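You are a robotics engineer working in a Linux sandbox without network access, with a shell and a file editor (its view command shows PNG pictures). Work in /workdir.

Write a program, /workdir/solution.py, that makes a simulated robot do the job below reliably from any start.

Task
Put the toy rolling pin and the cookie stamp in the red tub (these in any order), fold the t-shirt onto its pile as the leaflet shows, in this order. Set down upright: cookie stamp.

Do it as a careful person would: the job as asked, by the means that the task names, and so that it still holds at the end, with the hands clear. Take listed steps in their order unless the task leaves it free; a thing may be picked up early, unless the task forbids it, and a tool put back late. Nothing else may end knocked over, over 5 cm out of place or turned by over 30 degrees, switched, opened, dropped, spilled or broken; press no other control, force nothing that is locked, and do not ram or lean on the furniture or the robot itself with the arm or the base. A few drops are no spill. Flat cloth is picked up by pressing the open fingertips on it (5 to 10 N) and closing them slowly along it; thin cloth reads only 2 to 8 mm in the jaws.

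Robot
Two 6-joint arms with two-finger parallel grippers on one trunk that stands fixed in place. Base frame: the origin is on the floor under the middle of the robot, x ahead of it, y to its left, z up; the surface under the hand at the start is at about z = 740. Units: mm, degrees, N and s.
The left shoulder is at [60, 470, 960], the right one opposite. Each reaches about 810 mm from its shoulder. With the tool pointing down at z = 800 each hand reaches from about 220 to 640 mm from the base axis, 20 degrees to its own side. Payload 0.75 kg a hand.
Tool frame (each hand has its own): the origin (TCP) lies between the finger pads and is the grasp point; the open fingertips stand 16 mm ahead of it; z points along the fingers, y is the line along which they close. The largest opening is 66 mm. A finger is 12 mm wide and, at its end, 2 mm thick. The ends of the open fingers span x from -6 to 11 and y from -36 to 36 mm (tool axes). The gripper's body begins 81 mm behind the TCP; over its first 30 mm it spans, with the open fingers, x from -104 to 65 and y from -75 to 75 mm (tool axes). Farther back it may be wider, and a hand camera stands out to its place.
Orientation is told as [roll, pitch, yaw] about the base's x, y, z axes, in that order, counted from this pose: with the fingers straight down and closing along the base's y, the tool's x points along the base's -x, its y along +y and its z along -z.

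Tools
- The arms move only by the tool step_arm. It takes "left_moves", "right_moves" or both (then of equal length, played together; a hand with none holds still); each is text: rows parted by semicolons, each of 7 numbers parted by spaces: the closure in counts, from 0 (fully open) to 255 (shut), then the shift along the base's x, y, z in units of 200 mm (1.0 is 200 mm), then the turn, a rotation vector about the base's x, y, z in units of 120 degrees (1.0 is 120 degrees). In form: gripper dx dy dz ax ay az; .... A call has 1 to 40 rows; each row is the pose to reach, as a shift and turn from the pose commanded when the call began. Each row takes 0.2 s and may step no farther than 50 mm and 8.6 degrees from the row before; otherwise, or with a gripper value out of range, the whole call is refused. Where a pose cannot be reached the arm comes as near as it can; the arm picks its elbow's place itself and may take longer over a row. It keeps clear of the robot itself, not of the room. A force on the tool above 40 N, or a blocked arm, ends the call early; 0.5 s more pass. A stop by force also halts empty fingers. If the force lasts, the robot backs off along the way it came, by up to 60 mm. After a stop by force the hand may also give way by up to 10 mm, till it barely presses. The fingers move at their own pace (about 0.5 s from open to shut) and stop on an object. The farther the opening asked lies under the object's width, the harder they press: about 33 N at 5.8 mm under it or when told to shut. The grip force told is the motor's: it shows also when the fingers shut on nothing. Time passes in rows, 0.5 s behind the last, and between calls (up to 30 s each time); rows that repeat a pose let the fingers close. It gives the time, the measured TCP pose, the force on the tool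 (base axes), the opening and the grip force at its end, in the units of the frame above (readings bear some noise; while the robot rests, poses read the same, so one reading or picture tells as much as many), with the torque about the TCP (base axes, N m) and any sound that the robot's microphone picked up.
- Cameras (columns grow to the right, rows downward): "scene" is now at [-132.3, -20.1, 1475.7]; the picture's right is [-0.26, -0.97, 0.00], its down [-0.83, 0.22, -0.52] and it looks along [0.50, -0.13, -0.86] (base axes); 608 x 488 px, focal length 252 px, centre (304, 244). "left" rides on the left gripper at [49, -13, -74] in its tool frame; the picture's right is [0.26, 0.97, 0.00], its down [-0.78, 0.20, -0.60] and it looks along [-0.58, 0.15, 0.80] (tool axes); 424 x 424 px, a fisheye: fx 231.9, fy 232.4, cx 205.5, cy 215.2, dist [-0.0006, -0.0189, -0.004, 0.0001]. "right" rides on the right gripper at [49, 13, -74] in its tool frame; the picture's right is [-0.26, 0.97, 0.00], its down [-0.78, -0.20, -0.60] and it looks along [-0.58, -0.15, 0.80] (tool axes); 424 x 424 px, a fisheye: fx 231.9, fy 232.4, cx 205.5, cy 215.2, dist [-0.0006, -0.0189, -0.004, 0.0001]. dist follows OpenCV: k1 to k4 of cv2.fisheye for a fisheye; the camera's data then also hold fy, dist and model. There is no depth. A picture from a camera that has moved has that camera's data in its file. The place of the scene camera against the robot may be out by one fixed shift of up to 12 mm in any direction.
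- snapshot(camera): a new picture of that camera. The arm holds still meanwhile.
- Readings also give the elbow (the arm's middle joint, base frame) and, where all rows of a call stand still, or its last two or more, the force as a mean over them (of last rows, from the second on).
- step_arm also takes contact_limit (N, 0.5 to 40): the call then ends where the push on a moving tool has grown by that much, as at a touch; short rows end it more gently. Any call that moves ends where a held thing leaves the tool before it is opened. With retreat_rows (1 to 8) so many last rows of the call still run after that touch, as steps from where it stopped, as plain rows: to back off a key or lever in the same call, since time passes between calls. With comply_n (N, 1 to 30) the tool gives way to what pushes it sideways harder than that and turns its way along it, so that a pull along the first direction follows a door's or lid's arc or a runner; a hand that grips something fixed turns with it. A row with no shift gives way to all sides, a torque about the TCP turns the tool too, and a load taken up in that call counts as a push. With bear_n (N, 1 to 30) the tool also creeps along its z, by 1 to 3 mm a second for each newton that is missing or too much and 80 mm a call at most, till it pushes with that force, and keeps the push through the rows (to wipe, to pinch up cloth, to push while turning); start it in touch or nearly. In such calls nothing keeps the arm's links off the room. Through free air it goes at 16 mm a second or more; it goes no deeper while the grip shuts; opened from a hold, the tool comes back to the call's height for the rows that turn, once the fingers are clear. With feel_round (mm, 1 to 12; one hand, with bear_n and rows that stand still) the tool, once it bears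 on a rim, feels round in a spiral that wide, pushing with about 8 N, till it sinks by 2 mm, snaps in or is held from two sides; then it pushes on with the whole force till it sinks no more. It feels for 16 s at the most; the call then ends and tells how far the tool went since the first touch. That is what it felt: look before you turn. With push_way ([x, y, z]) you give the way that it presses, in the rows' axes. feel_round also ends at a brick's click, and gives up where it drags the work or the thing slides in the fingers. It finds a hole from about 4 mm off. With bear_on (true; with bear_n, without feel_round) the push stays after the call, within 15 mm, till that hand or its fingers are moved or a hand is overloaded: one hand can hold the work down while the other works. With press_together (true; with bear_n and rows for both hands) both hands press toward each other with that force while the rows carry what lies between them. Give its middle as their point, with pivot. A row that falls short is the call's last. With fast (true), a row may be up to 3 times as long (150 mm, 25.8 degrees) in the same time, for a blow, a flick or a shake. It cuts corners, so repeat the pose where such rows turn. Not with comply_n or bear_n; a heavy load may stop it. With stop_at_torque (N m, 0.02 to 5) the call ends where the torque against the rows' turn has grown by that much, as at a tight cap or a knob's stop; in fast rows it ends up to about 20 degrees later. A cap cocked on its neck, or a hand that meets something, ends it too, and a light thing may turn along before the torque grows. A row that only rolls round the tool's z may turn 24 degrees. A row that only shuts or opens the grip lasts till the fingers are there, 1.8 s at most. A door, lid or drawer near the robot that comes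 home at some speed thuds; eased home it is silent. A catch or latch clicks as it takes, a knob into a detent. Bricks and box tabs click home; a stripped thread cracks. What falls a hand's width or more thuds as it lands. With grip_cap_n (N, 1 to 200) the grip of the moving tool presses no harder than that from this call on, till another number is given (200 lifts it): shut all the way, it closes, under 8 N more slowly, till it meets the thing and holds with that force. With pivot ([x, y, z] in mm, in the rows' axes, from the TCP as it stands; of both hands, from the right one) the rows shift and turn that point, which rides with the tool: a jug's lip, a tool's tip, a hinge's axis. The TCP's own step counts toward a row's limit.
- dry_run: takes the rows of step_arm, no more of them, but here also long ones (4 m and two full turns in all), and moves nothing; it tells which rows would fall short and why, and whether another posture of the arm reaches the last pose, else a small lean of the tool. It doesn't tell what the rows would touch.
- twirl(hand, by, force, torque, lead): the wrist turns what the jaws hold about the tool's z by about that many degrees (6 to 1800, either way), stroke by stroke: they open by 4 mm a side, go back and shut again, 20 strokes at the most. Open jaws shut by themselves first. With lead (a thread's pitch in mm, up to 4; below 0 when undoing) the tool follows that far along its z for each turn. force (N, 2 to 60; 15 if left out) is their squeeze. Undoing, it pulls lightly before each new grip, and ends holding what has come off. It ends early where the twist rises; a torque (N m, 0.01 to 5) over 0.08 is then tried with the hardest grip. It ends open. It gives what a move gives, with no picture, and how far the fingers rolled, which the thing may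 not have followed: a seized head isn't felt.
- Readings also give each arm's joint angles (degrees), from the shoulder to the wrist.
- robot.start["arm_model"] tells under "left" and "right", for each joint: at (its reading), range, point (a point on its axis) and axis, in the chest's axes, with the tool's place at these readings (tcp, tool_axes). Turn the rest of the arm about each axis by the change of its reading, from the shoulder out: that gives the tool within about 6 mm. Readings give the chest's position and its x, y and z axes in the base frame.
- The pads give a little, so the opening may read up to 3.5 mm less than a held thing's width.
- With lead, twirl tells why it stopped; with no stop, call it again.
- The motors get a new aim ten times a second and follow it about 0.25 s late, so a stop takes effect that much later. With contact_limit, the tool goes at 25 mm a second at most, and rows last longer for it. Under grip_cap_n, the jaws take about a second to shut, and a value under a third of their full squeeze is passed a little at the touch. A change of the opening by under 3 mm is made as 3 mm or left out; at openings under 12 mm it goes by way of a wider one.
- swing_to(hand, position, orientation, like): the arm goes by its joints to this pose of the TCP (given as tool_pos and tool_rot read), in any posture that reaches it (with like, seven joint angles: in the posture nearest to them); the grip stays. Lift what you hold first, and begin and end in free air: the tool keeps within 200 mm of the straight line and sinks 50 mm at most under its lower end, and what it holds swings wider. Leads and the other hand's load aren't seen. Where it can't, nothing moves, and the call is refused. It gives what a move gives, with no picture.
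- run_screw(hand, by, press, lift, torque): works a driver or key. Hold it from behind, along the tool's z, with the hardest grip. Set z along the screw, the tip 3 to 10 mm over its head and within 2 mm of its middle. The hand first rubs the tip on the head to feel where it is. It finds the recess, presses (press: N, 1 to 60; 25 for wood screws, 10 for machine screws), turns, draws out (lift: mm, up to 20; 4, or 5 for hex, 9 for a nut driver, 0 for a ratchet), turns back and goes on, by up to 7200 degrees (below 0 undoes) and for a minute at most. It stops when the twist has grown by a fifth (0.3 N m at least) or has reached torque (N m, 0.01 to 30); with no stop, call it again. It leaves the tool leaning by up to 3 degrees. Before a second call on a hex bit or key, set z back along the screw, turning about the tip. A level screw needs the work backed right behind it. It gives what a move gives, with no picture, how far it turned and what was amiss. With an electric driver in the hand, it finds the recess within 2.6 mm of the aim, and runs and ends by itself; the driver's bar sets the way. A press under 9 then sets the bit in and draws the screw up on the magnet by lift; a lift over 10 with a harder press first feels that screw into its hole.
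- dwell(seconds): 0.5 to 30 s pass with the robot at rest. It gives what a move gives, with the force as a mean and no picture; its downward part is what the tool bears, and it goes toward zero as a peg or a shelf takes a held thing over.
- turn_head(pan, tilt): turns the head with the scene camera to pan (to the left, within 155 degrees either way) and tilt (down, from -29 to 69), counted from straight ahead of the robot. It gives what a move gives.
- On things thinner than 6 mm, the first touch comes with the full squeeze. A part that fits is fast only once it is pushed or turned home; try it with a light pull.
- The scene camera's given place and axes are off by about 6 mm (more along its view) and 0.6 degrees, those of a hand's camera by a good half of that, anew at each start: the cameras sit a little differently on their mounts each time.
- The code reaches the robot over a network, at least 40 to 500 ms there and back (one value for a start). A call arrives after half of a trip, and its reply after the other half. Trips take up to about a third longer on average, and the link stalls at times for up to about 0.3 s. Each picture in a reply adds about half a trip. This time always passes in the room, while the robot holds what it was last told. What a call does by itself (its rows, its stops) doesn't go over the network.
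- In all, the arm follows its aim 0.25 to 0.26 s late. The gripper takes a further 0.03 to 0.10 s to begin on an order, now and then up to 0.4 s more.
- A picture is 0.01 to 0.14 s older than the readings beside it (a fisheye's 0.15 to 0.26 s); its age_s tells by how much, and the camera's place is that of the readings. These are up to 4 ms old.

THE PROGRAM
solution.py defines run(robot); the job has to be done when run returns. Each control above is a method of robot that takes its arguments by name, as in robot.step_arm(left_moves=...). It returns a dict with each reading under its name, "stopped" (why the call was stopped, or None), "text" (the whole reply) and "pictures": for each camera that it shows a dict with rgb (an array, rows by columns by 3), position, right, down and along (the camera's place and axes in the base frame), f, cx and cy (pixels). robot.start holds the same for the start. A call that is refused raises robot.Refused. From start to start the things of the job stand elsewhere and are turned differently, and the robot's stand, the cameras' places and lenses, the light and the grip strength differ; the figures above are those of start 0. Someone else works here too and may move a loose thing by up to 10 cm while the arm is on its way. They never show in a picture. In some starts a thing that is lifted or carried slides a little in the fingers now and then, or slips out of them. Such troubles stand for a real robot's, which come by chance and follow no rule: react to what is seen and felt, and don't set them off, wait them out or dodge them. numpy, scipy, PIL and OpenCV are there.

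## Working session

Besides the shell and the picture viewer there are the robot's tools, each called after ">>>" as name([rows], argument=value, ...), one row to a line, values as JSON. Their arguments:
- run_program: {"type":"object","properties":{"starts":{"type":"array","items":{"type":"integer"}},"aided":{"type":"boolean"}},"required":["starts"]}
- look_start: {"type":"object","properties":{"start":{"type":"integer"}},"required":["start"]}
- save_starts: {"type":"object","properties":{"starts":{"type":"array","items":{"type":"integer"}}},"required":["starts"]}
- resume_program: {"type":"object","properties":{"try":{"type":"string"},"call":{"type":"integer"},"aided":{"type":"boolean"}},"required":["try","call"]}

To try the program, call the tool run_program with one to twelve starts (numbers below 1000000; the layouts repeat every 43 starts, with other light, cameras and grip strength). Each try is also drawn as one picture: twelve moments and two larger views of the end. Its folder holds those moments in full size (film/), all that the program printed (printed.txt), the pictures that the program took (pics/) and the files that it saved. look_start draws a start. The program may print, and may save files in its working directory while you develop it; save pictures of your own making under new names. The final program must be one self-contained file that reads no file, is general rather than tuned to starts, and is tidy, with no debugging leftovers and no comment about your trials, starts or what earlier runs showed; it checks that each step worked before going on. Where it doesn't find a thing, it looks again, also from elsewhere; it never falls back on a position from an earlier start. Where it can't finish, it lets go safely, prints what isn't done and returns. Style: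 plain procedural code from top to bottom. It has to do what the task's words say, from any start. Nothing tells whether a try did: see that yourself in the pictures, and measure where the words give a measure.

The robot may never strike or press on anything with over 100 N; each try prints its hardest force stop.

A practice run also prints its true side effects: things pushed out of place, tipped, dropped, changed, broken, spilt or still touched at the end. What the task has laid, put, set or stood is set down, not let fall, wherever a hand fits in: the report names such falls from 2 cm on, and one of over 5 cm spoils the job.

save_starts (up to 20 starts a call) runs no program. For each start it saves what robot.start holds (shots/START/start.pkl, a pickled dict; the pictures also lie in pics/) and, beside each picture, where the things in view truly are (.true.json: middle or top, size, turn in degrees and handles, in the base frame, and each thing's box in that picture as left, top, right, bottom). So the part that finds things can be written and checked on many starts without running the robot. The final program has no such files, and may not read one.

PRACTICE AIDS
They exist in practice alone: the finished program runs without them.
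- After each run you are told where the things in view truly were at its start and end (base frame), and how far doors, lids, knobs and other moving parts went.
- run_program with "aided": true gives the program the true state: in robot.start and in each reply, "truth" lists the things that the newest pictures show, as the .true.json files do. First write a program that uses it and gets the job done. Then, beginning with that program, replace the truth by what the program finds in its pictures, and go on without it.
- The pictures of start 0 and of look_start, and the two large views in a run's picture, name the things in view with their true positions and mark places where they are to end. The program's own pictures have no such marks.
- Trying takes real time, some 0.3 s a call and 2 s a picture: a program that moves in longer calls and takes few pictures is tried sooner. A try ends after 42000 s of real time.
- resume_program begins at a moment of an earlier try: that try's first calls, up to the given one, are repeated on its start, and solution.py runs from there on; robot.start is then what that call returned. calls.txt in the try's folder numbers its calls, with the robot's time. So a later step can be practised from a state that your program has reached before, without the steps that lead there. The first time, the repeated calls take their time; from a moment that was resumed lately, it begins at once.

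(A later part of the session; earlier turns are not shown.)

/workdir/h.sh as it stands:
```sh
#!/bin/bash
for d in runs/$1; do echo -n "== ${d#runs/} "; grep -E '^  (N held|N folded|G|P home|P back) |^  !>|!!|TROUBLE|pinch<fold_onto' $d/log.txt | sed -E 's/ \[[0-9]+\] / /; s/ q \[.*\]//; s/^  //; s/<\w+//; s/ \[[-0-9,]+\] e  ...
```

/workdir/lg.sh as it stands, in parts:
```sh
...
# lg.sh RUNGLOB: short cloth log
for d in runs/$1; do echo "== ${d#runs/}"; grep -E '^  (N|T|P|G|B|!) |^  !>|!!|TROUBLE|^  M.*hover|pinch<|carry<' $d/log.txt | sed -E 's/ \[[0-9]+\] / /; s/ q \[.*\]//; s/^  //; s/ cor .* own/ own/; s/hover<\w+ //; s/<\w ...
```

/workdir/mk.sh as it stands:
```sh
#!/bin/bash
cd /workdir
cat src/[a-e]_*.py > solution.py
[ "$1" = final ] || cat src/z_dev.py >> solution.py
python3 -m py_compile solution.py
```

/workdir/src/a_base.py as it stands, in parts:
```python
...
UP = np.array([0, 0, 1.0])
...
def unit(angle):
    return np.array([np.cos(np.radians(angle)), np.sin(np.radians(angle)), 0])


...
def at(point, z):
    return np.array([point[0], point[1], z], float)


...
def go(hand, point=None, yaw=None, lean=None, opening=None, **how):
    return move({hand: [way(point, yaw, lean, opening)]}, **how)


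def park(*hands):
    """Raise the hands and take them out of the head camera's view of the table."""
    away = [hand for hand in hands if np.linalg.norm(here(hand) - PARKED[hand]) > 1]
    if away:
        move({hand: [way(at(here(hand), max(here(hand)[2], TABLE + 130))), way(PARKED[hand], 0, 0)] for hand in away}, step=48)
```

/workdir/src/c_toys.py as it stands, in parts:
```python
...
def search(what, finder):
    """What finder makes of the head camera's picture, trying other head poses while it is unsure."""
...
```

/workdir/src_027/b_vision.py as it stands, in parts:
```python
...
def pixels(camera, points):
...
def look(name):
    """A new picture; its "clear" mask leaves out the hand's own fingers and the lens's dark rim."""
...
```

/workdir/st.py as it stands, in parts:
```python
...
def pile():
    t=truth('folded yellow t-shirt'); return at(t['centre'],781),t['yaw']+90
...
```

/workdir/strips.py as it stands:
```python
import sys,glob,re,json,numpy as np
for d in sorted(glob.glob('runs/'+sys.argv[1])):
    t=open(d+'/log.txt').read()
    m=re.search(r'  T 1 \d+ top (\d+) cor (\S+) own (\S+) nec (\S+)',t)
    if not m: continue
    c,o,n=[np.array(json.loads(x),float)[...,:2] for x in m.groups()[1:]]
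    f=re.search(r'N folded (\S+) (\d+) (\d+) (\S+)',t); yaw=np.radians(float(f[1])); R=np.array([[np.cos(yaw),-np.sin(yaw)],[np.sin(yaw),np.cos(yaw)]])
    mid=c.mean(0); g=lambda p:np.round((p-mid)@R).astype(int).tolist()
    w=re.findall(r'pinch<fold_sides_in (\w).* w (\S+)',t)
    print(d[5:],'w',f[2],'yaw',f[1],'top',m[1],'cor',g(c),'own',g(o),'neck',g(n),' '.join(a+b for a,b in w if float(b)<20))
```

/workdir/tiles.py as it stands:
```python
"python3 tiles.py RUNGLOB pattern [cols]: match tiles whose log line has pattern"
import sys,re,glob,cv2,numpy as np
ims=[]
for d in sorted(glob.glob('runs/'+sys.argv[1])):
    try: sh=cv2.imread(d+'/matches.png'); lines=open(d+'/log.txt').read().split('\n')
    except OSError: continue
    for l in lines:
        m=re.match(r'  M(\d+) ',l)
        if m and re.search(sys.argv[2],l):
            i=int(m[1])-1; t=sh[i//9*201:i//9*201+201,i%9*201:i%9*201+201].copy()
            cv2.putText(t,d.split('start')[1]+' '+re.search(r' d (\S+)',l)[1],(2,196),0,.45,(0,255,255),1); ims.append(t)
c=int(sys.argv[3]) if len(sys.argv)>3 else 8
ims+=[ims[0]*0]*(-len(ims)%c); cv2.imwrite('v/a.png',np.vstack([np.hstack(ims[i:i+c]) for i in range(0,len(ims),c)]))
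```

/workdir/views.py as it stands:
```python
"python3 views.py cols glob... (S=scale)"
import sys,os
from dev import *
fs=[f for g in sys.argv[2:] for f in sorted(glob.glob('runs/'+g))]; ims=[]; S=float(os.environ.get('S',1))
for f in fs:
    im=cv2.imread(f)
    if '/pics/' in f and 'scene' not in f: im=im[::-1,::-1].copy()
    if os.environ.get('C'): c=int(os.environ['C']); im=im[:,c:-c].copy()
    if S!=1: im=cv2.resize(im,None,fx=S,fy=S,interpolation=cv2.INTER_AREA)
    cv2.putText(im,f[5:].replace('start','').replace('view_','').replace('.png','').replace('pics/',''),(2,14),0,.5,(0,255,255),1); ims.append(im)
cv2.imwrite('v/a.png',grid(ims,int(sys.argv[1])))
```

>>> run_program(starts=[0,21,1,9,16,19,3,11,26,15,10,13], aided=true)

```text
start 0: the program ran to its end; ended at 298 s after 128 calls; force stops 0; side effects: none; picture: runs/043_start0/film.png
truly, at the start (base frame, mm): toy rolling pin middle [337.0, 117.0, 756.0], turned -70.0 degrees; kid tub top [505.0, 110.0, 744.0], turned -90.0 degrees; cookie stamp middle [446.0, -34.0, 771.0], turned -109.0 degrees; teal t-shirt middle [505.0, -239.0, 742.0], its own corners (two of the hem, then the upper outer ends) [[287.0, -107.0, 742.0], [314.0, -407.0, 743.0], [626.0, -460.0, 743.0], [586.0, -1.0, 743.0]], the middle of its top edge [684.0, -224.0, 742.0], 100% lying open; red tub middle [505.0, 110.0, 762.0], turned -90.0 degrees; hexagon cake middle [345.0, 510.0, 758.0], turned -90.0 degrees
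truly, at the end (base frame, mm): toy rolling pin middle [508.0, 97.0, 760.0], turned 6.0 degrees; kid tub top [505.0, 110.0, 744.0], turned -90.0 degrees; cookie stamp middle [442.0, 127.0, 775.0], turned -100.0 degrees; teal t-shirt middle [439.0, -573.0, 795.0], its own corners (two of the hem, then the upper outer ends) [[525.0, -500.0, 784.0], [514.0, -604.0, 785.0], [522.0, -614.0, 789.0], [485.0, -584.0, 811.0]], the middle of its top edge [522.0, -549.0, 807.0], 29% lying open; hexagon cake middle [345.0, 510.0, 758.0], turned -90.0 degrees; folded yellow t-shirt middle [437.0, -569.0, 770.0], turned -77.0 degrees; folded pink t-shirt middle [441.0, -567.0, 750.0], turned -78.0 degrees; hexagon cake middle [345.0, 600.0, 758.0], turned -90.0 degrees; birthday candle middle [474.0, 570.0, 775.0], turned -90.0 degrees; jam tart middle [365.0, -815.0, 750.0], turned -90.0 degrees; low wooden block middle [450.0, 620.0, 753.0], turned -90.0 degrees; chocolate brownie middle [455.0, -815.0, 751.0], turned -95.0 degrees; honey bun middle [365.0, -900.0, 752.0], turned -90.0 degrees; cake square middle [455.0, -900.0, 752.0], turned -86.0 degrees
truly, parts that move: white pastry box inner wall turns from 90 (shut) to 0 (open) degrees: 0 at the start, 0 to 0 on the way, 0 at the end; white pastry box wall top turns from 90 (shut) to 0 (open) degrees: -0 at the start, -0 to -0 on the way, -0 at the end

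start 21: the program ran to its end; ended at 323 s after 132 calls; force stops 0; side effects: none; picture: runs/043_start21/film.png
truly, at the start (base frame, mm): toy rolling pin middle [382.0, 135.0, 756.0], turned -76.0 degrees; kid tub top [555.0, 110.0, 744.0], turned -90.0 degrees; cookie stamp middle [438.0, 4.0, 771.0], turned -82.0 degrees; teal t-shirt middle [555.0, -239.0, 742.0], its own corners (two of the hem, then the upper outer ends) [[337.0, -107.0, 742.0], [364.0, -407.0, 743.0], [676.0, -460.0, 743.0], [636.0, -1.0, 743.0]], the middle of its top edge [734.0, -224.0, 742.0], 100% lying open; red tub middle [555.0, 110.0, 762.0], turned -90.0 degrees
truly, at the end (base frame, mm): toy rolling pin middle [569.0, 94.0, 760.0], turned 4.0 degrees; kid tub top [555.0, 111.0, 744.0], turned -90.0 degrees; cookie stamp middle [498.0, 132.0, 775.0], turned -70.0 degrees; teal t-shirt middle [460.0, -584.0, 795.0], its own corners (two of the hem, then the upper outer ends) [[563.0, -576.0, 789.0], [495.0, -656.0, 793.0], [492.0, -652.0, 800.0], [489.0, -637.0, 808.0]], the middle of its top edge [554.0, -603.0, 783.0], 30% lying open; hexagon cake middle [395.0, 510.0, 758.0], turned -90.0 degrees; folded yellow t-shirt middle [479.0, -593.0, 770.0], turned -111.0 degrees; folded pink t-shirt middle [481.0, -598.0, 750.0], turned -111.0 degrees; hexagon cake middle [395.0, 600.0, 758.0], turned -90.0 degrees; jam tart middle [415.0, -815.0, 750.0], turned -90.0 degrees; low wooden block middle [500.0, 620.0, 753.0], turned -90.0 degrees; chocolate brownie middle [505.0, -815.0, 751.0], turned -95.0 degrees; honey bun middle [415.0, -900.0, 752.0], turned -90.0 degrees; cake square middle [505.0, -900.0, 752.0], turned -86.0 degrees
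truly, parts that move: white pastry box inner wall turns from 90 (shut) to 0 (open) degrees: 0 at the start, 0 to 0 on the way, 0 at the end; white pastry box wall top turns from 90 (shut) to 0 (open) degrees: -0 at the start, -0 to -0 on the way, -0 at the end; white pastry box front wall turns from 90 (shut) to 0 (open) degrees: -0 at the start, -0 to -0 on the way, -0 at the end

start 1: the program ran to its end; ended at 295 s after 130 calls; force stops 0; side effects: none; picture: runs/043_start1/film.png
truly, at the start (base frame, mm): toy rolling pin middle [272.0, 189.0, 756.0], turned -98.0 degrees; kid tub top [455.0, 260.0, 744.0], turned -90.0 degrees; cookie stamp middle [387.0, 145.0, 771.0], turned -105.0 degrees; teal t-shirt middle [455.0, -90.0, 742.0], its own corners (two of the hem, then the upper outer ends) [[237.0, 43.0, 742.0], [264.0, -257.0, 743.0], [576.0, -310.0, 743.0], [536.0, 149.0, 743.0]], the middle of its top edge [634.0, -74.0, 742.0], 100% lying open; red tub middle [455.0, 260.0, 762.0], turned -90.0 degrees
truly, at the end (base frame, mm): toy rolling pin middle [460.0, 244.0, 760.0], turned 5.0 degrees; kid tub top [457.0, 258.0, 744.0], turned -90.0 degrees; cookie stamp middle [389.0, 280.0, 775.0], turned -91.0 degrees; teal t-shirt middle [386.0, -450.0, 797.0], its own corners (two of the hem, then the upper outer ends) [[469.0, -409.0, 786.0], [472.0, -487.0, 791.0], [427.0, -465.0, 800.0], [442.0, -482.0, 809.0]], the middle of its top edge [476.0, -434.0, 786.0], 26% lying open; jam tart middle [315.0, -665.0, 750.0], turned -90.0 degrees; chocolate brownie middle [405.0, -665.0, 751.0], turned -95.0 degrees; honey bun middle [315.0, -750.0, 752.0], turned -90.0 degrees; cake square middle [405.0, -750.0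, 752.0], turned -86.0 degrees; folded yellow t-shirt middle [398.0, -444.0, 770.0], turned -82.0 degrees; folded pink t-shirt middle [403.0, -445.0, 750.0], turned -83.0 degrees; hexagon cake middle [295.0, 660.0, 758.0], turned -90.0 degrees; red tub middle [457.0, 258.0, 762.0], turned -90.0 degrees; white pastry box inner wall middle [390.0, -852.0, 741.0], turned to 0.0 degrees (shut 90.0, open 0.0); white pastry box wall top middle [390.0, -879.0, 741.0], turned to -0.0 degrees (shut 90.0, open 0.0); white pastry box right front ear middle [284.0, -906.0, 741.0], turned to -0.0 degrees (shut 90.0, open 0.0); birthday candle middle [424.0, 720.0, 775.0], turned -90.0 degrees
truly, parts that move: white pastry box inner wall turns from 90 (shut) to 0 (open) degrees: 0 at the start, 0 to 0 on the way, 0 at the end; white pastry box wall top turns from 90 (shut) to 0 (open) degrees: -0 at the start, -0 to -0 on the way, -0 at the end; white pastry box right front ear turns from 90 (shut) to 0 (open) degrees: -0 at the start, -0 to -0 on the way, -0 at the end; white pastry box front wall turns from 90 (shut) to 0 (open) degrees: -0 at the start, -0 to -0 on the way, -0 at the end

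start 9: the program ran to its end; ended at 240 s after 112 calls; force stops 0; side effects: none; picture: runs/043_start9/film.png
truly, at the start (base frame, mm): toy rolling pin middle [283.0, 204.0, 756.0], turned -87.0 degrees; kid tub top [455.0, 260.0, 744.0], turned -90.0 degrees; cookie stamp middle [396.0, 107.0, 771.0], turned -99.0 degrees; teal t-shirt middle [455.0, -90.0, 742.0], its own corners (two of the hem, then the upper outer ends) [[237.0, 43.0, 742.0], [264.0, -257.0, 743.0], [576.0, -310.0, 743.0], [536.0, 149.0, 743.0]], the middle of its top edge [634.0, -74.0, 742.0], 100% lying open; red tub middle [455.0, 260.0, 762.0], turned -90.0 degrees
truly, at the end (base frame, mm): toy rolling pin middle [461.0, 247.0, 760.0], turned 5.0 degrees; kid tub top [454.0, 260.0, 744.0], turned -90.0 degrees; cookie stamp middle [395.0, 273.0, 775.0], turned -83.0 degrees; teal t-shirt middle [361.0, -443.0, 798.0], its own corners (two of the hem, then the upper outer ends) [[449.0, -425.0, 784.0], [399.0, -490.0, 782.0], [383.0, -512.0, 781.0], [379.0, -505.0, 808.0]], the middle of its top edge [443.0, -484.0, 789.0], 25% lying open; jam tart middle [315.0, -665.0, 750.0], turned -90.0 degrees; chocolate brownie middle [405.0, -665.0, 751.0], turned -95.0 degrees; honey bun middle [315.0, -750.0, 752.0], turned -90.0 degrees; cake square middle [405.0, -750.0, 752.0], turned -86.0 degrees; folded yellow t-shirt middle [382.0, -424.0, 770.0], turned -96.0 degrees; folded pink t-shirt middle [387.0, -428.0, 750.0], turned -97.0 degrees; hexagon cake middle [295.0, 660.0, 758.0], turned -90.0 degrees; red tub middle [454.0, 260.0, 762.0], turned -90.0 degrees; white pastry box inner wall middle [390.0, -852.0, 741.0], turned to 0.0 degrees (shut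 90.0, open 0.0); t-shirt leaflet middle [629.0, -558.0, 873.0], turned -89.0 degrees; white pastry box wall top middle [390.0, -879.0, 741.0], turned to -0.0 degrees (shut 90.0, open 0.0); white pastry box right front ear middle [284.0, -906.0, 741.0], turned to -0.0 degrees (shut 90.0, open 0.0)
truly, parts that move: white pastry box inner wall turns from 90 (shut) to 0 (open) degrees: 0 at the start, 0 to 0 on the way, 0 at the end; white pastry box wall top turns from 90 (shut) to 0 (open) degrees: -0 at the start, -0 to -0 on the way, -0 at the end; white pastry box right front ear turns from 90 (shut) to 0 (open) degrees: -0 at the start, -0 to -0 on the way, -0 at the end; white pastry box front wall turns from 90 (shut) to 0 (open) degrees: -0 at the start, -0 to -0 on the way, -0 at the end

start 16: the program ran to its end; ended at 248 s after 110 calls; force stops 0; side effects: none; picture: runs/043_start16/film.png
truly, at the start (base frame, mm): toy rolling pin middle [282.0, 118.0, 756.0], turned -81.0 degrees; kid tub top [455.0, 160.0, 744.0], turned -90.0 degrees; cookie stamp middle [383.0, 33.0, 771.0], turned -99.0 degrees; teal t-shirt middle [455.0, -190.0, 742.0], its own corners (two of the hem, then the upper outer ends) [[237.0, -57.0, 742.0], [264.0, -357.0, 743.0], [576.0, -410.0, 743.0], [536.0, 49.0, 743.0]], the middle of its top edge [634.0, -174.0, 742.0], 100% lying open; red tub middle [455.0, 160.0, 762.0], turned -90.0 degrees
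truly, at the end (base frame, mm): toy rolling pin middle [455.0, 142.0, 760.0], turned 4.0 degrees; kid tub top [455.0, 154.0, 744.0], turned -90.0 degrees; cookie stamp middle [388.0, 171.0, 775.0], turned -89.0 degrees; teal t-shirt middle [369.0, -541.0, 798.0], its own corners (two of the hem, then the upper outer ends) [[452.0, -576.0, 786.0], [409.0, -612.0, 787.0], [399.0, -557.0, 787.0], [379.0, -611.0, 817.0]], the middle of its top edge [454.0, -579.0, 788.0], 26% lying open; folded yellow t-shirt middle [386.0, -549.0, 770.0], turned -118.0 degrees; folded pink t-shirt middle [385.0, -556.0, 750.0], turned -118.0 degrees; hexagon cake middle [295.0, 560.0, 758.0], turned -90.0 degrees; jam tart middle [315.0, -765.0, 750.0], turned -90.0 degrees; chocolate brownie middle [405.0, -765.0, 751.0], turned -95.0 degrees; hexagon cake middle [295.0, 650.0, 758.0], turned -90.0 degrees; honey bun middle [315.0, -850.0, 752.0], turned -90.0 degrees; cake square middle [405.0, -850.0, 752.0], turned -86.0 degrees; low wooden block middle [400.0, 670.0, 753.0], turned -90.0 degrees; t-shirt leaflet middle [647.0, -669.0, 873.0], turned -84.0 degrees; red tub middle [455.0, 154.0, 762.0], turned -90.0 degrees; white pastry box inner wall middle [390.0, -952.0, 741.0], turned to 0.0 degrees (shut 90.0, open 0.0)
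truly, parts that move: white pastry box inner wall turns from 90 (shut) to 0 (open) degrees: 0 at the start, 0 to 0 on the way, 0 at the end; white pastry box wall top turns from 90 (shut) to 0 (open) degrees: -0 at the start, -0 to -0 on the way, -0 at the end

start 19: the program ran to its end; ended at 299 s after 121 calls; force stops 0; side effects: none; picture: runs/043_start19/film.png
truly, at the start (base frame, mm): toy rolling pin middle [284.0, 159.0, 756.0], turned -68.0 degrees; kid tub top [455.0, 160.0, 744.0], turned -90.0 degrees; cookie stamp middle [306.0, -7.0, 771.0], turned -73.0 degrees; teal t-shirt middle [455.0, -190.0, 742.0], its own corners (two of the hem, then the upper outer ends) [[237.0, -57.0, 742.0], [264.0, -357.0, 743.0], [576.0, -410.0, 743.0], [536.0, 49.0, 743.0]], the middle of its top edge [634.0, -174.0, 742.0], 100% lying open; red tub middle [455.0, 160.0, 762.0], turned -90.0 degrees
truly, at the end (base frame, mm): toy rolling pin middle [460.0, 153.0, 760.0], turned 4.0 degrees; kid tub top [454.0, 161.0, 744.0], turned -90.0 degrees; cookie stamp middle [391.0, 179.0, 775.0], turned -51.0 degrees; teal t-shirt middle [373.0, -550.0, 793.0], its own corners (two of the hem, then the upper outer ends) [[437.0, -478.0, 787.0], [460.0, -563.0, 794.0], [429.0, -549.0, 791.0], [440.0, -549.0, 796.0]], the middle of its top edge [467.0, -510.0, 782.0], 31% lying open; folded yellow t-shirt middle [380.0, -552.0, 770.0], turned -70.0 degrees; folded pink t-shirt middle [384.0, -547.0, 750.0], turned -71.0 degrees; hexagon cake middle [295.0, 560.0, 758.0], turned -90.0 degrees; jam tart middle [315.0, -765.0, 750.0], turned -90.0 degrees; chocolate brownie middle [405.0, -765.0, 751.0], turned -95.0 degrees; birthday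 candle middle [424.0, 620.0, 775.0], turned -90.0 degrees; hexagon cake middle [295.0, 650.0, 758.0], turned -90.0 degrees; honey bun middle [315.0, -850.0, 752.0], turned -90.0 degrees; cake square middle [405.0, -850.0, 752.0], turned -86.0 degrees; birthday candle middle [424.0, 670.0, 775.0], turned -90.0 degrees; low wooden block middle [400.0, 670.0, 753.0], turned -90.0 degrees; t-shirt leaflet middle [668.0, -669.0, 873.0], turned -89.0 degrees
truly, parts that move: white pastry box inner wall turns from 90 (shut) to 0 (open) degrees: 0 at the start, 0 to 0 on the way, 0 at the end; white pastry box wall top turns from 90 (shut) to 0 (open) degrees: -0 at the start, -0 to -0 on the way, -0 at the end

start 3: the program ran to its end; ended at 344 s after 142 calls; force stops 0; side effects: none; picture: runs/043_start3/film.png
truly, at the start (base frame, mm): toy rolling pin middle [371.0, 156.0, 756.0], turned 79.0 degrees; kid tub top [555.0, 160.0, 744.0], turned -90.0 degrees; cookie stamp middle [440.0, -7.0, 771.0], turned -114.0 degrees; teal t-shirt middle [555.0, -190.0, 742.0], its own corners (two of the hem, then the upper outer ends) [[337.0, -57.0, 742.0], [364.0, -357.0, 743.0], [676.0, -410.0, 743.0], [636.0, 49.0, 743.0]], the middle of its top edge [734.0, -174.0, 742.0], 100% lying open; red tub middle [555.0, 160.0, 762.0], turned -90.0 degrees
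truly, at the end (base frame, mm): toy rolling pin middle [558.0, 146.0, 760.0], turned -175.0 degrees; kid tub top [555.0, 156.0, 744.0], turned -90.0 degrees; cookie stamp middle [490.0, 171.0, 775.0], turned -96.0 degrees; teal t-shirt middle [453.0, -513.0, 794.0], its own corners (two of the hem, then the upper outer ends) [[543.0, -511.0, 795.0], [519.0, -581.0, 791.0], [473.0, -523.0, 785.0], [500.0, -556.0, 794.0]], the middle of its top edge [532.0, -564.0, 788.0], 28% lying open; hexagon cake middle [395.0, 560.0, 758.0], turned -90.0 degrees; folded yellow t-shirt middle [455.0, -509.0, 770.0], turned -108.0 degrees; jam tart middle [415.0, -765.0, 750.0], turned -90.0 degrees; folded pink t-shirt middle [458.0, -515.0, 750.0], turned -108.0 degrees; hexagon cake middle [395.0, 650.0, 758.0], turned -90.0 degrees; chocolate brownie middle [505.0, -765.0, 751.0], turned -95.0 degrees; honey bun middle [415.0, -850.0, 752.0], turned -90.0 degrees; cake square middle [505.0, -850.0, 752.0], turned -86.0 degrees; low wooden block middle [500.0, 670.0, 753.0], turned -90.0 degrees
truly, parts that move: white pastry box inner wall turns from 90 (shut) to 0 (open) degrees: 0 at the start, 0 to 0 on the way, 0 at the end; white pastry box wall top turns from 90 (shut) to 0 (open) degrees: -0 at the start, -0 to -0 on the way, -0 at the end

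start 11: the program ran to its end; ended at 262 s after 120 calls; force stops 0; side effects: none; picture: runs/043_start11/film.png
truly, at the start (base frame, mm): toy rolling pin middle [354.0, 167.0, 756.0], turned -96.0 degrees; kid tub top [555.0, 160.0, 744.0], turned -90.0 degrees; cookie stamp middle [430.0, 37.0, 771.0], turned -104.0 degrees; teal t-shirt middle [555.0, -189.0, 742.0], its own corners (two of the hem, then the upper outer ends) [[337.0, -57.0, 742.0], [364.0, -357.0, 743.0], [676.0, -410.0, 743.0], [635.0, 49.0, 743.0]], the middle of its top edge [734.0, -174.0, 742.0], 100% lying open; red tub middle [555.0, 160.0, 762.0], turned -90.0 degrees
truly, at the end (base frame, mm): toy rolling pin middle [558.0, 149.0, 760.0], turned 4.0 degrees; kid tub top [555.0, 160.0, 744.0], turned -90.0 degrees; cookie stamp middle [488.0, 175.0, 775.0], turned -90.0 degrees; teal t-shirt middle [441.0, -580.0, 794.0], its own corners (two of the hem, then the upper outer ends) [[533.0, -500.0, 773.0], [506.0, -605.0, 791.0], [481.0, -572.0, 801.0], [542.0, -531.0, 779.0]], the middle of its top edge [526.0, -580.0, 784.0], 30% lying open; folded yellow t-shirt middle [443.0, -578.0, 770.0], turned -89.0 degrees; hexagon cake middle [395.0, 560.0, 758.0], turned -90.0 degrees; folded pink t-shirt middle [450.0, -575.0, 750.0], turned -88.0 degrees; jam tart middle [415.0, -765.0, 750.0], turned -90.0 degrees; hexagon cake middle [395.0, 650.0, 758.0], turned -90.0 degrees; chocolate brownie middle [505.0, -765.0, 751.0], turned -95.0 degrees; honey bun middle [415.0, -850.0, 752.0], turned -90.0 degrees; cake square middle [505.0, -850.0, 752.0], turned -86.0 degrees; low wooden block middle [500.0, 670.0, 753.0], turned -90.0 degrees; t-shirt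 leaflet middle [705.0, -652.0, 873.0], turned -90.0 degrees
truly, parts that move: white pastry box inner wall turns from 90 (shut) to 0 (open) degrees: 0 at the start, 0 to 0 on the way, 0 at the end; white pastry box wall top turns from 90 (shut) to 0 (open) degrees: -0 at the start, -0 to -0 on the way, -0 at the end; white pastry box front wall turns from 90 (shut) to 0 (open) degrees: -0 at the start, -0 to -0 on the way, -0 at the end; white pastry box right front ear turns from 90 (shut) to 0 (open) degrees: -0 at the start, -0 to -0 on the way, -0 at the end

start 26: the program ran to its end; ended at 268 s after 115 calls; force stops 0; side effects: none; picture: runs/043_start26/film.png
truly, at the start (base frame, mm): toy rolling pin middle [313.0, 90.0, 756.0], turned -92.0 degrees; kid tub top [505.0, 210.0, 744.0], turned -90.0 degrees; cookie stamp middle [445.0, 102.0, 771.0], turned -78.0 degrees; teal t-shirt middle [505.0, -140.0, 742.0], its own corners (two of the hem, then the upper outer ends) [[287.0, -7.0, 742.0], [314.0, -307.0, 743.0], [626.0, -360.0, 743.0], [586.0, 99.0, 743.0]], the middle of its top edge [684.0, -124.0, 742.0], 100% lying open; red tub middle [505.0, 210.0, 762.0], turned -90.0 degrees
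truly, at the end (base frame, mm): toy rolling pin middle [516.0, 199.0, 760.0], turned 4.0 degrees; kid tub top [505.0, 210.0, 744.0], turned -90.0 degrees; cookie stamp middle [448.0, 231.0, 775.0], turned -66.0 degrees; teal t-shirt middle [396.0, -464.0, 798.0], its own corners (two of the hem, then the upper outer ends) [[499.0, -405.0, 805.0], [481.0, -525.0, 790.0], [432.0, -517.0, 795.0], [425.0, -504.0, 816.0]], the middle of its top edge [474.0, -488.0, 804.0], 25% lying open; jam tart middle [365.0, -715.0, 750.0], turned -90.0 degrees; hexagon cake middle [345.0, 610.0, 758.0], turned -90.0 degrees; chocolate brownie middle [455.0, -715.0, 751.0], turned -95.0 degrees; folded yellow t-shirt middle [409.0, -452.0, 770.0], turned -92.0 degrees; honey bun middle [365.0, -800.0, 752.0], turned -90.0 degrees; folded pink t-shirt middle [416.0, -456.0, 750.0], turned -94.0 degrees; cake square middle [455.0, -800.0, 752.0], turned -86.0 degrees; hexagon cake middle [345.0, 700.0, 758.0], turned -90.0 degrees; t-shirt leaflet middle [648.0, -613.0, 873.0], turned -91.0 degrees; red tub middle [505.0, 210.0, 762.0], turned -90.0 degrees; white pastry box inner wall middle [440.0, -902.0, 741.0], turned to 0.0 degrees (shut 90.0, open 0.0); low wooden block middle [450.0, 720.0, 753.0], turned -90.0 degrees
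truly, parts that move: white pastry box inner wall turns from 90 (shut) to 0 (open) degrees: 0 at the start, 0 to 0 on the way, 0 at the end; white pastry box right front ear turns from 90 (shut) to 0 (open) degrees: -0 at the start, -0 to -0 on the way, -0 at the end; white pastry box wall top turns from 90 (shut) to 0 (open) degrees: -0 at the start, -0 to -0 on the way, -0 at the end; white pastry box front wall turns from 90 (shut) to 0 (open) degrees: -0 at the start, -0 to -0 on the way, -0 at the end

start 15: the program ran to its end; ended at 260 s after 110 calls; force stops 0; side effects: none; picture: runs/043_start15/film.png
truly, at the start (base frame, mm): toy rolling pin middle [323.0, 146.0, 756.0], turned -106.0 degrees; kid tub top [505.0, 210.0, 744.0], turned -90.0 degrees; cookie stamp middle [461.0, 61.0, 771.0], turned -70.0 degrees; teal t-shirt middle [505.0, -140.0, 742.0], its own corners (two of the hem, then the upper outer ends) [[287.0, -7.0, 742.0], [314.0, -307.0, 743.0], [626.0, -360.0, 743.0], [586.0, 99.0, 743.0]], the middle of its top edge [684.0, -124.0, 742.0], 100% lying open; red tub middle [505.0, 210.0, 762.0], turned -90.0 degrees; folded yellow t-shirt middle [399.0, -442.0, 770.0], turned -89.0 degrees; folded pink t-shirt middle [405.0, -437.0, 750.0], turned -91.0 degrees
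truly, at the end (base frame, mm): toy rolling pin middle [510.0, 189.0, 760.0], turned 4.0 degrees; kid tub top [506.0, 203.0, 744.0], turned -89.0 degrees; cookie stamp middle [443.0, 216.0, 775.0], turned -58.0 degrees; teal t-shirt middle [389.0, -456.0, 795.0], its own corners (two of the hem, then the upper outer ends) [[480.0, -455.0, 791.0], [470.0, -545.0, 784.0], [438.0, -449.0, 801.0], [427.0, -511.0, 808.0]], the middle of its top edge [478.0, -471.0, 787.0], 26% lying open; jam tart middle [365.0, -715.0, 750.0], turned -90.0 degrees; hexagon cake middle [345.0, 610.0, 758.0], turned -90.0 degrees; chocolate brownie middle [455.0, -715.0, 751.0], turned -95.0 degrees; folded yellow t-shirt middle [403.0, -442.0, 770.0], turned -94.0 degrees; honey bun middle [365.0, -800.0, 752.0], turned -90.0 degrees; folded pink t-shirt middle [407.0, -446.0, 750.0], turned -95.0 degrees; cake square middle [455.0, -800.0, 752.0], turned -86.0 degrees; hexagon cake middle [345.0, 700.0, 758.0], turned -90.0 degrees; birthday candle middle [474.0, 720.0, 775.0], turned -90.0 degrees; red tub middle [506.0, 203.0, 762.0], turned -89.0 degrees; low wooden block middle [450.0, 720.0, 753.0], turned -90.0 degrees; white pastry box inner wall middle [440.0, -902.0, 741.0], turned to 0.0 degrees (shut 90.0, open 0.0)
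truly, parts that move: white pastry box inner wall turns from 90 (shut) to 0 (open) degrees: 0 at the start, 0 to 0 on the way, 0 at the end; white pastry box right front ear turns from 90 (shut) to 0 (open) degrees: -0 at the start, -0 to -0 on the way, -0 at the end; white pastry box wall top turns from 90 (shut) to 0 (open) degrees: -0 at the start, -0 to -0 on the way, -0 at the end; white pastry box front wall turns from 90 (shut) to 0 (open) degrees: -0 at the start, -0 to -0 on the way, -0 at the end

start 10: the program ran to its end; ended at 258 s after 117 calls; force stops 0; side effects: none; picture: runs/043_start10/film.png
truly, at the start (base frame, mm): toy rolling pin middle [327.0, 166.0, 756.0], turned 119.0 degrees; kid tub top [505.0, 160.0, 744.0], turned -90.0 degrees; cookie stamp middle [368.0, 19.0, 771.0], turned -51.0 degrees; teal t-shirt middle [505.0, -190.0, 742.0], its own corners (two of the hem, then the upper outer ends) [[287.0, -57.0, 742.0], [314.0, -357.0, 743.0], [626.0, -410.0, 743.0], [586.0, 49.0, 743.0]], the middle of its top edge [684.0, -174.0, 742.0], 100% lying open; red tub middle [505.0, 160.0, 762.0], turned -90.0 degrees
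truly, at the end (base frame, mm): toy rolling pin middle [512.0, 147.0, 760.0], turned -176.0 degrees; kid tub top [505.0, 160.0, 744.0], turned -90.0 degrees; cookie stamp middle [446.0, 180.0, 775.0], turned -33.0 degrees; teal t-shirt middle [416.0, -592.0, 795.0], its own corners (two of the hem, then the upper outer ends) [[506.0, -564.0, 786.0], [509.0, -659.0, 790.0], [450.0, -587.0, 788.0], [444.0, -653.0, 802.0]], the middle of its top edge [510.0, -611.0, 787.0], 27% lying open; folded yellow t-shirt middle [429.0, -581.0, 770.0], turned -90.0 degrees; hexagon cake middle [345.0, 560.0, 758.0], turned -90.0 degrees; folded pink t-shirt middle [434.0, -585.0, 750.0], turned -91.0 degrees; jam tart middle [365.0, -765.0, 750.0], turned -90.0 degrees; chocolate brownie middle [455.0, -765.0, 751.0], turned -95.0 degrees; hexagon cake middle [345.0, 650.0, 758.0], turned -90.0 degrees; honey bun middle [365.0, -850.0, 752.0], turned -90.0 degrees; cake square middle [455.0, -850.0, 752.0], turned -86.0 degrees; low wooden block middle [450.0, 670.0, 753.0], turned -90.0 degrees; red tub middle [505.0, 160.0, 762.0], turned -90.0 degrees; white pastry box inner wall middle [440.0, -952.0, 741.0], turned to 0.0 degrees (shut 90.0, open 0.0); t-shirt leaflet middle [706.0, -704.0, 873.0], turned -86.0 degrees
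truly, parts that move: white pastry box inner wall turns from 90 (shut) to 0 (open) degrees: 0 at the start, 0 to 0 on the way, 0 at the end; white pastry box wall top turns from 90 (shut) to 0 (open) degrees: -0 at the start, -0 to -0 on the way, -0 at the end; white pastry box front wall turns from 90 (shut) to 0 (open) degrees: -0 at the start, -0 to -0 on the way, -0 at the end

start 13: the program ran to its end; ended at 253 s after 112 calls; force stops 4, the hardest at 50 N; side effects: kid pile was pushed out of place; picture: runs/043_start13/film.png
truly, at the start (base frame, mm): toy rolling pin middle [327.0, 151.0, 756.0], turned 67.0 degrees; kid tub top [505.0, 110.0, 744.0], turned -90.0 degrees; cookie stamp middle [442.0, -51.0, 771.0], turned -58.0 degrees; teal t-shirt middle [505.0, -239.0, 742.0], its own corners (two of the hem, then the upper outer ends) [[287.0, -107.0, 742.0], [314.0, -407.0, 743.0], [626.0, -460.0, 743.0], [586.0, -1.0, 743.0]], the middle of its top edge [684.0, -224.0, 742.0], 100% lying open; red tub middle [505.0, 110.0, 762.0], turned -90.0 degrees; folded yellow t-shirt middle [399.0, -598.0, 770.0], turned -88.0 degrees; folded pink t-shirt middle [405.0, -593.0, 750.0], turned -91.0 degrees
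truly, at the end (base frame, mm): toy rolling pin middle [496.0, 88.0, 760.0], turned -174.0 degrees; kid tub top [501.0, 100.0, 744.0], turned -88.0 degrees; cookie stamp middle [428.0, 113.0, 775.0], turned -48.0 degrees; teal t-shirt middle [493.0, -83.0, 747.0], its own corners (two of the hem, then the upper outer ends) [[295.0, -64.0, 742.0], [289.0, -111.0, 742.0], [587.0, -32.0, 741.0], [603.0, -133.0, 748.0]], the middle of its top edge [666.0, -81.0, 742.0], 53% lying open; hexagon cake middle [345.0, 510.0, 758.0], turned -90.0 degrees; hexagon cake middle [345.0, 600.0, 758.0], turned -90.0 degrees; jam tart middle [365.0, -815.0, 750.0], turned -90.0 degrees; low wooden block middle [450.0, 620.0, 753.0], turned -90.0 degrees; chocolate brownie middle [455.0, -815.0, 751.0], turned -95.0 degrees; honey bun middle [365.0, -900.0, 752.0], turned -90.0 degrees; folded yellow t-shirt middle [367.0, -309.0, 770.0], turned -64.0 degrees; folded pink t-shirt middle [381.0, -325.0, 750.0], turned -71.0 degrees; cake square middle [455.0, -900.0, 752.0], turned -86.0 degrees; t-shirt leaflet middle [683.0, -751.0, 873.0], turned -82.0 degrees
truly, parts that move: white pastry box inner wall turns from 90 (shut) to 0 (open) degrees: 0 at the start, 0 to 0 on the way, 0 at the end; white pastry box wall top turns from 90 (shut) to 0 (open) degrees: -0 at the start, -0 to -0 on the way, -0 at the end
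TROUBLE the pile could not be brought within reach of both hands
```

```bash
cd /workdir && ./h.sh '043_*'; S=.8 python3 views.py 6 '043_*/view_4.png'
```

```text
== 043_start0 h 164 173 h 154 147 h 158 162 W -6 171 h 425,-575 16 l 7.7  r 6.4  u [-93,110] l [85,90,95,95] r [-88,-94,-99,-97] hem [[102,46],[67,-53]] neck [87,0] top 821 b 437,-569 13 
== 043_start1 h 147 153 h 148 157 W -8 155 h 383,-456 9 ! near pinch 0 8 155 [2,2] l 4.7  r 7.1  ! near pinch 0 4 155 [2,2] ! near pinch 7 8 156 [2,2] l 7.1  u [-101,90] l [77,84,86,89] r [-89,-83,-97,-104] hem [[76,24],[68,-51]] neck [78,-1] top 823 b 398,-444 8 
== 043_start10 h 161 150 h 158 151 W -8 155 h 414,-588 1 ! near pinch 0 8 157 [2,2] l 7.2  r 8.0  u [-105,100] l [86,84,82,75] r [-86,-94,-103,-108] hem [[77,17],[79,-77]] neck [81,-30] top 816 b 429,-581 0 
== 043_start11 h 170 157 h 156 159 W -13 165 h 454,-583 5 l 6.1  r 4.4  r 7.5  u [-108,104] l [93,113,125,114] r [-94,-99,-101,-94] hem [[91,77],[62,-29]] neck [82,-4] top 824 b 443,-578 1 
== 043_start13 h 152 143 h 157 144 h 158 153 W 0 160 h 399,-598 2 #98 218 push_pile r 65.1 !! stopped in row 5 (right hand): the force on the tool passed its limit at 47 N (the readings are from after the stop); the commanded pose is now the measured one #102 228 push_pile r 66.0 !! stopped in row 5 (right hand): the force on the tool passed its limit at 50 N (the readings are from after the stop); the commanded
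== 043_start15 h 158 162 h 144 151 h 155 148 W -12 155 h 399,-442 1 ! near pinch 0 8 155 [2,2] l 6.5  r 7.9  u [-105,97] l [76,73,69,70] r [-89,-96,-104,-105] hem [[79,-8],[74,-98]] neck [76,-24] top 817 b 403,-442 -4 
== 043_start16 h 153 151 W -8 157 h 383,-550 -28 ! near pinch 0 8 156 [2,2] l 7.0  r 7.3  u [-113,84] l [80,81,90,94] r [-84,-83,-88,-84] hem [[71,8],[50,-44]] neck [73,7] top 823 b 386,-549 -28 
== 043_start19 h 157 145 h 151 153 W -8 161 h 384,-552 23 l 6.5  r 6.0  u [-97,92] l [93,99,104,106] r [-85,-87,-93,-85] hem [[80,50],[72,-38]] neck [97,10] top 817 b 380,-552 20 
== 043_start21 h 164 155 h 165 151 h 159 163 W -21 171 h 495,-591 -22 l 2.1  r 4.2  l 5.0  r 4.4  r 7.1  u [-116,85] l [92,95,99,102] r [-93,-106,-112,-111] hem [[73,46],[38,-53]] neck [75,17] top 823 b 479,-593 -21 
== 043_start26 h 157 132 h 157 147 h 164 152 W -9 164 h 403,-456 -9 l 4.0  r 6.8  l 5.2  u [-99,93] l [82,83,85,91] r [-92,-91,-94,-95] hem [[88,53],[75,-68]] neck [65,-31] top 832 b 409,-452 -2 
== 043_start3 h 146 138 h 150 156 W -14 159 h 469,-518 -18 l 1.8  r 6.9  l 3.5  l 6.7  u [-90,102] l [89,90,92,91] r [-83,-87,-94,-98] hem [[83,26],[82,-46]] neck [90,-26] top 819 b 455,-509 -18 
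== 043_start9 h 158 133 h 164 154 h 151 166 W -13 164 h 363,-420 -7 l 6.6  r 3.9  r 5.1  u [-113,88] l [84,77,67,57] r [-94,-103,-115,-113] hem [[67,6],[24,-64]] neck [66,-54] top 828 b 382,-424 -6 
```

View /workdir/v/a.png

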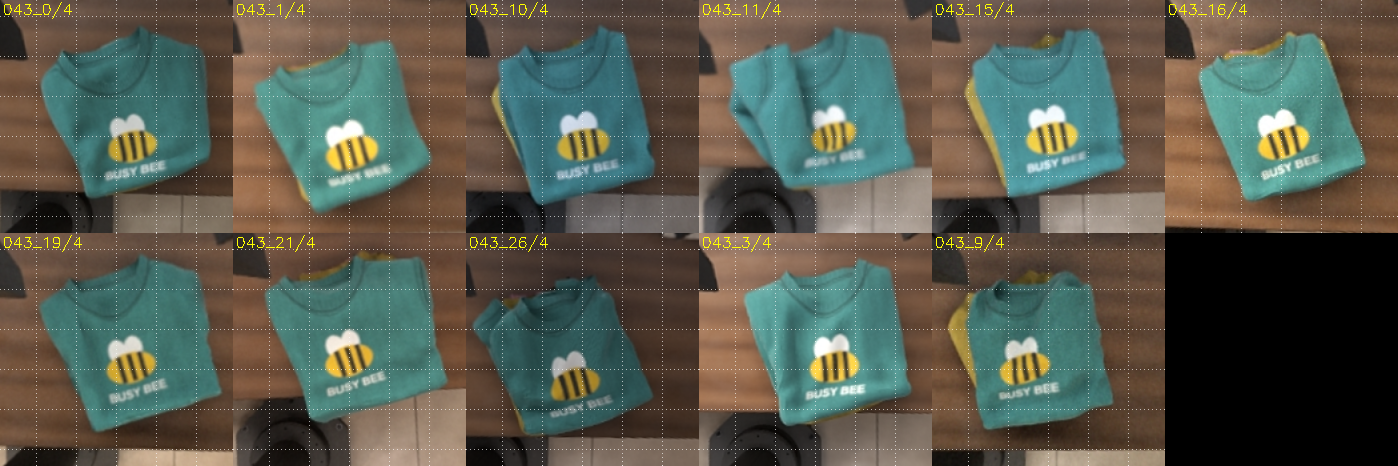

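```bash
cd /workdir && python3 strips.py '043_*' | sed 's/, /,/g; s/cor .* own/own/'; sed -n '/P home/,$p' runs/043_start13/log.txt | grep -E 'N fetch|N push|push_pile r|M.*find_pile' | sed -E 's/ \[[0-9]+\] / /; s/ q \[.*\]//; s/<\w+//g' | cut -c1-110 | head -40; python3 tiles.py '043_start13' find_pile 7
```

```text
043_start0 w 171 yaw -6 top 767 own [[-186,18],[-180,-36],[114,23],[113,-68]] neck [193,4] l3.8 r3.8
043_start1 w 155 yaw -8 top 760 own [[-181,10],[-188,-31],[87,52],[121,-67]] neck [189,3] l4.0 r2.8
043_start10 w 155 yaw -8 top 764 own [[-185,16],[-192,-31],[87,44],[124,-62]] neck [190,-8] l4.8 r3.8
043_start11 w 165 yaw -13 top 762 own [[-186,21],[-176,-18],[115,42],[121,-63]] neck [192,6] l5.8 r3.6
043_start13 w 160 yaw 0 top 762 own [[-182,18],[-188,-29],[110,50],[126,-51]] neck [190,1] l3.7 r2.3 r3.7
043_start15 w 155 yaw -12 top 763 own [[-185,9],[-192,-30],[90,64],[121,-68]] neck [190,-6] l4.1 r4.1
043_start16 w 157 yaw -8 top 762 own [[-185,6],[-189,-33],[103,54],[120,-65]] neck [189,2] l3.3 r3.8
043_start19 w 161 yaw -8 top 765 own [[-188,17],[-189,-49],[103,32],[118,-71]] neck [191,0] l4.4 r4.0
043_start21 w 171 yaw -21 top 763 own [[-185,9],[-177,-39],[120,24],[118,-64]] neck [192,23] l3.4 r4.2
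043_start26 w 164 yaw -9 top 774 own [[-176,27],[-182,-45],[75,7],[123,-44]] neck [176,-31] l3.2 r2.0 r2.0 r2.4
043_start3 w 159 yaw -14 top 762 own [[-186,19],[-180,-23],[115,43],[119,-62]] neck [191,9] l0.0 l3.5 r3.9
043_start9 w 164 yaw -13 top 781 own [[-187,10],[-169,-24],[84,-40],[111,-67]] neck [175,-23] l4.3 r2.3 r2.7
  N fetch [393,-594,768] 0 [376,-276,768] 325
  N push 90 to [405,-484,749] 6 off -5 -6
  M30 #76 search [394,-474,768] 19 d [-11,10] fit 0.88
  N fetch [392,-476,768] 17 [376,-276,768] 205
  N push 90 to [394,-367,749] 10 off -28 -8
  M31 #80 search [398,-368,768] 15 d [4,-2] fit 0.90
  N fetch [395,-371,768] 13 [376,-276,768] 101
  N push 90 to [386,-309,749] 16 off -1 -4
  M32 #84 search [399,-307,768] 20 d [13,2] fit 0.91
  N fetch [397,-310,768] 18 [376,-276,768] 47
  N push 90 to [380,-282,749] 17 off 21 8
  M33 #88 search [395,-281,768] 25 d [15,1] fit 0.89
  N fetch [393,-284,768] 22 [376,-276,768] 28
  N push 90 to [389,-279,749] 20 off -28 8
  M34 #92 search [402,-273,768] 25 d [13,6] fit 0.89
  N fetch [399,-275,768] 22 [376,-276,768] 22
  N push 180 to [376,-278,749] 17 off -28 -8
  M35 #96 search [360,-304,768] 29 d [-16,-26] fit 0.90
  N fetch [357,-306,768] 27 [376,-276,768] 46
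  N push 90 to [353,-278,749] 19 off -28 -8
  M36 #100 search [360,-304,768] 29 d [8,-26] fit 0.90
  N fetch [358,-307,768] 27 [376,-276,768] 47
  N push 90 to [353,-278,749] 19 off -28 -8
  M37 #104 search [362,-303,768] 29 d [9,-25] fit 0.90
  N fetch [359,-305,768] 27 [376,-276,768] 46
  N push 90 to [355,-278,749] 19 off -28 -8
  M38 #108 search [364,-300,768] 28 d [9,-22] fit 0.91
  N fetch [361,-303,768] 25 [376,-276,768] 41
  N push 90 to [358,-278,749] 18 off -28 -8
  M39 #112 search [364,-300,768] 29 d [6,-22] fit 0.91
```

View /workdir/v/a.png

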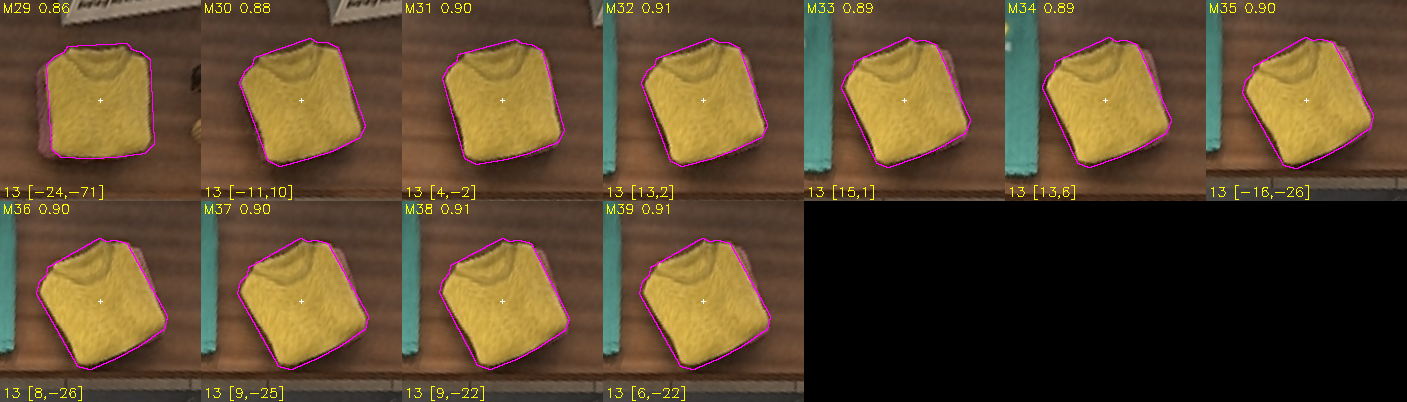

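```bash
cd /workdir && cat >> src/z_dev.py <<'E'
def profile(pile,tag='5',side=90):
    n=unit(pile.yaw+side); go('right',at(pile.place-170*n,900),pile.yaw+side,10*n,66,step=48); go('right',at(pile.place-150*n,800),None,46*n); c=look('right')
    u,z=np.meshgrid(np.arange(-125,126,1.)*np.sign(side),np.arange(850,729,-1.)); pts=at(pile.place-30*n,0)+u[...,None]*unit(pile.yaw)+z[...,None]*UP
    a,b=pixels(c,pts); cv2.imwrite(f'view_{tag}.png',cv2.remap(c['rgb'][...,::-1].copy(),a.astype(np.float32),b.astype(np.float32),cv2.INTER_CUBIC)); go('right',at(pile.place-170*n,900),None,10*n); park('right')
E
./mk.sh; echo 'wake(); profile(SimpleNamespace(place=np.array([403,-442,770.]),yaw=-4),side=-90)' > q/a
python3 - <<'E'
import glob,re,json,numpy as np
rows={}
for d in sorted(glob.glob('runs/030_*')+glob.glob('runs/036_*')+glob.glob('runs/043_*')):
    seen={}
    for l in open(d+'/log.txt'):
        m=re.search(r'(press<pinch|pinch<fold_\w+) (\w) (\S+) e (\S+) F (\S+) w (\S+)',l)
        if not m: continue
        p,e,F=[json.loads(x) for x in m.groups()[2:5]]; w=float(m[6])
        if m[1].startswith('press'): seen[m[2]]=(e[2],F[2]); continue
        if w>15 or (d[5:8]=='030' and 'onto' in m[1]): continue
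        k=(m[1][11:15],m[2]); n=seen[k]=seen.get(k,0)+1
        rows.setdefault(k,[]).append((w,int(np.hypot(p[4],p[5])),p[2]+e[2]-740,e[2],F[2],n))
for k,r in rows.items():
    r=np.array(r); f=r[r[:,5]==1]; print(k,len(f),'corr lean,z,ez,F',np.round([np.corrcoef(f[:,0],f[:,i])[0,1] for i in range(1,5)],2),'mean',np.round(f.mean(0),1))
    thr=5 if k[0]=='onto' else 2.9
    print('   weak',' '.join('%.1f/l%d,z%d,e%d,F%d,n%d'%tuple(x) for x in r if x[0]<thr))
E
```

```text
('side', 'l') 36 corr lean,z,ez,F [-0.28 -0.1  -0.34  0.4 ] mean [3.9 2.9 2.9 5.1 6.  1. ]
   weak 2.4/l10,z5,e13,F-2,n1 2.8/l10,z3,e4,F7,n2 0.0/l7,z4,e12,F0,n1
('side', 'r') 36 corr lean,z,ez,F [-0.27 -0.51 -0.11  0.22] mean [ 3.4 27.2  5.2  7.2  4.9  1. ]
   weak 2.5/l35,z6,e8,F4,n1 2.4/l35,z6,e6,F3,n1 2.4/l35,z6,e8,F4,n2 2.5/l16,z6,e9,F6,n1 2.8/l38,z6,e7,F5,n1 2.3/l16,z6,e6,F8,n1 2.0/l35,z7,e7,F3,n1 2.0/l35,z6,e9,F5,n2 2.4/l35,z6,e13,F8,n3 2.3/l38,z7,e8,F2,n1 2.7/l38,z6,e10,F6,n2
('onto', 'l') 23 corr lean,z,ez,F [-0.6   0.14  0.24  0.1 ] mean [ 5.9 28.5  7.5  6.   5.4  1. ]
   weak 3.2/l26,z4,e5,F6,n1 4.2/l32,z9,e0,F7,n1 3.4/l33,z3,e3,F4,n1 4.7/l27,z5,e1,F4,n1 2.1/l36,z2,e5,F4,n1 4.0/l28,z16,e22,F2,n1 1.8/l33,z9,e0,F7,n1 3.5/l34,z9,e14,F6,n2
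('onto', 'r') 23 corr lean,z,ez,F [0.22 0.14 0.1  0.08] mean [ 6.5 19.8  4.   4.9  6.3  1. ]
   weak 4.0/l20,z6,e7,F6,n1 4.4/l19,z0,e5,F5,n1 4.2/l20,z1,e3,F8,n1 4.4/l20,z1,e8,F9,n2 3.9/l19,z6,e5,F6,n1
```

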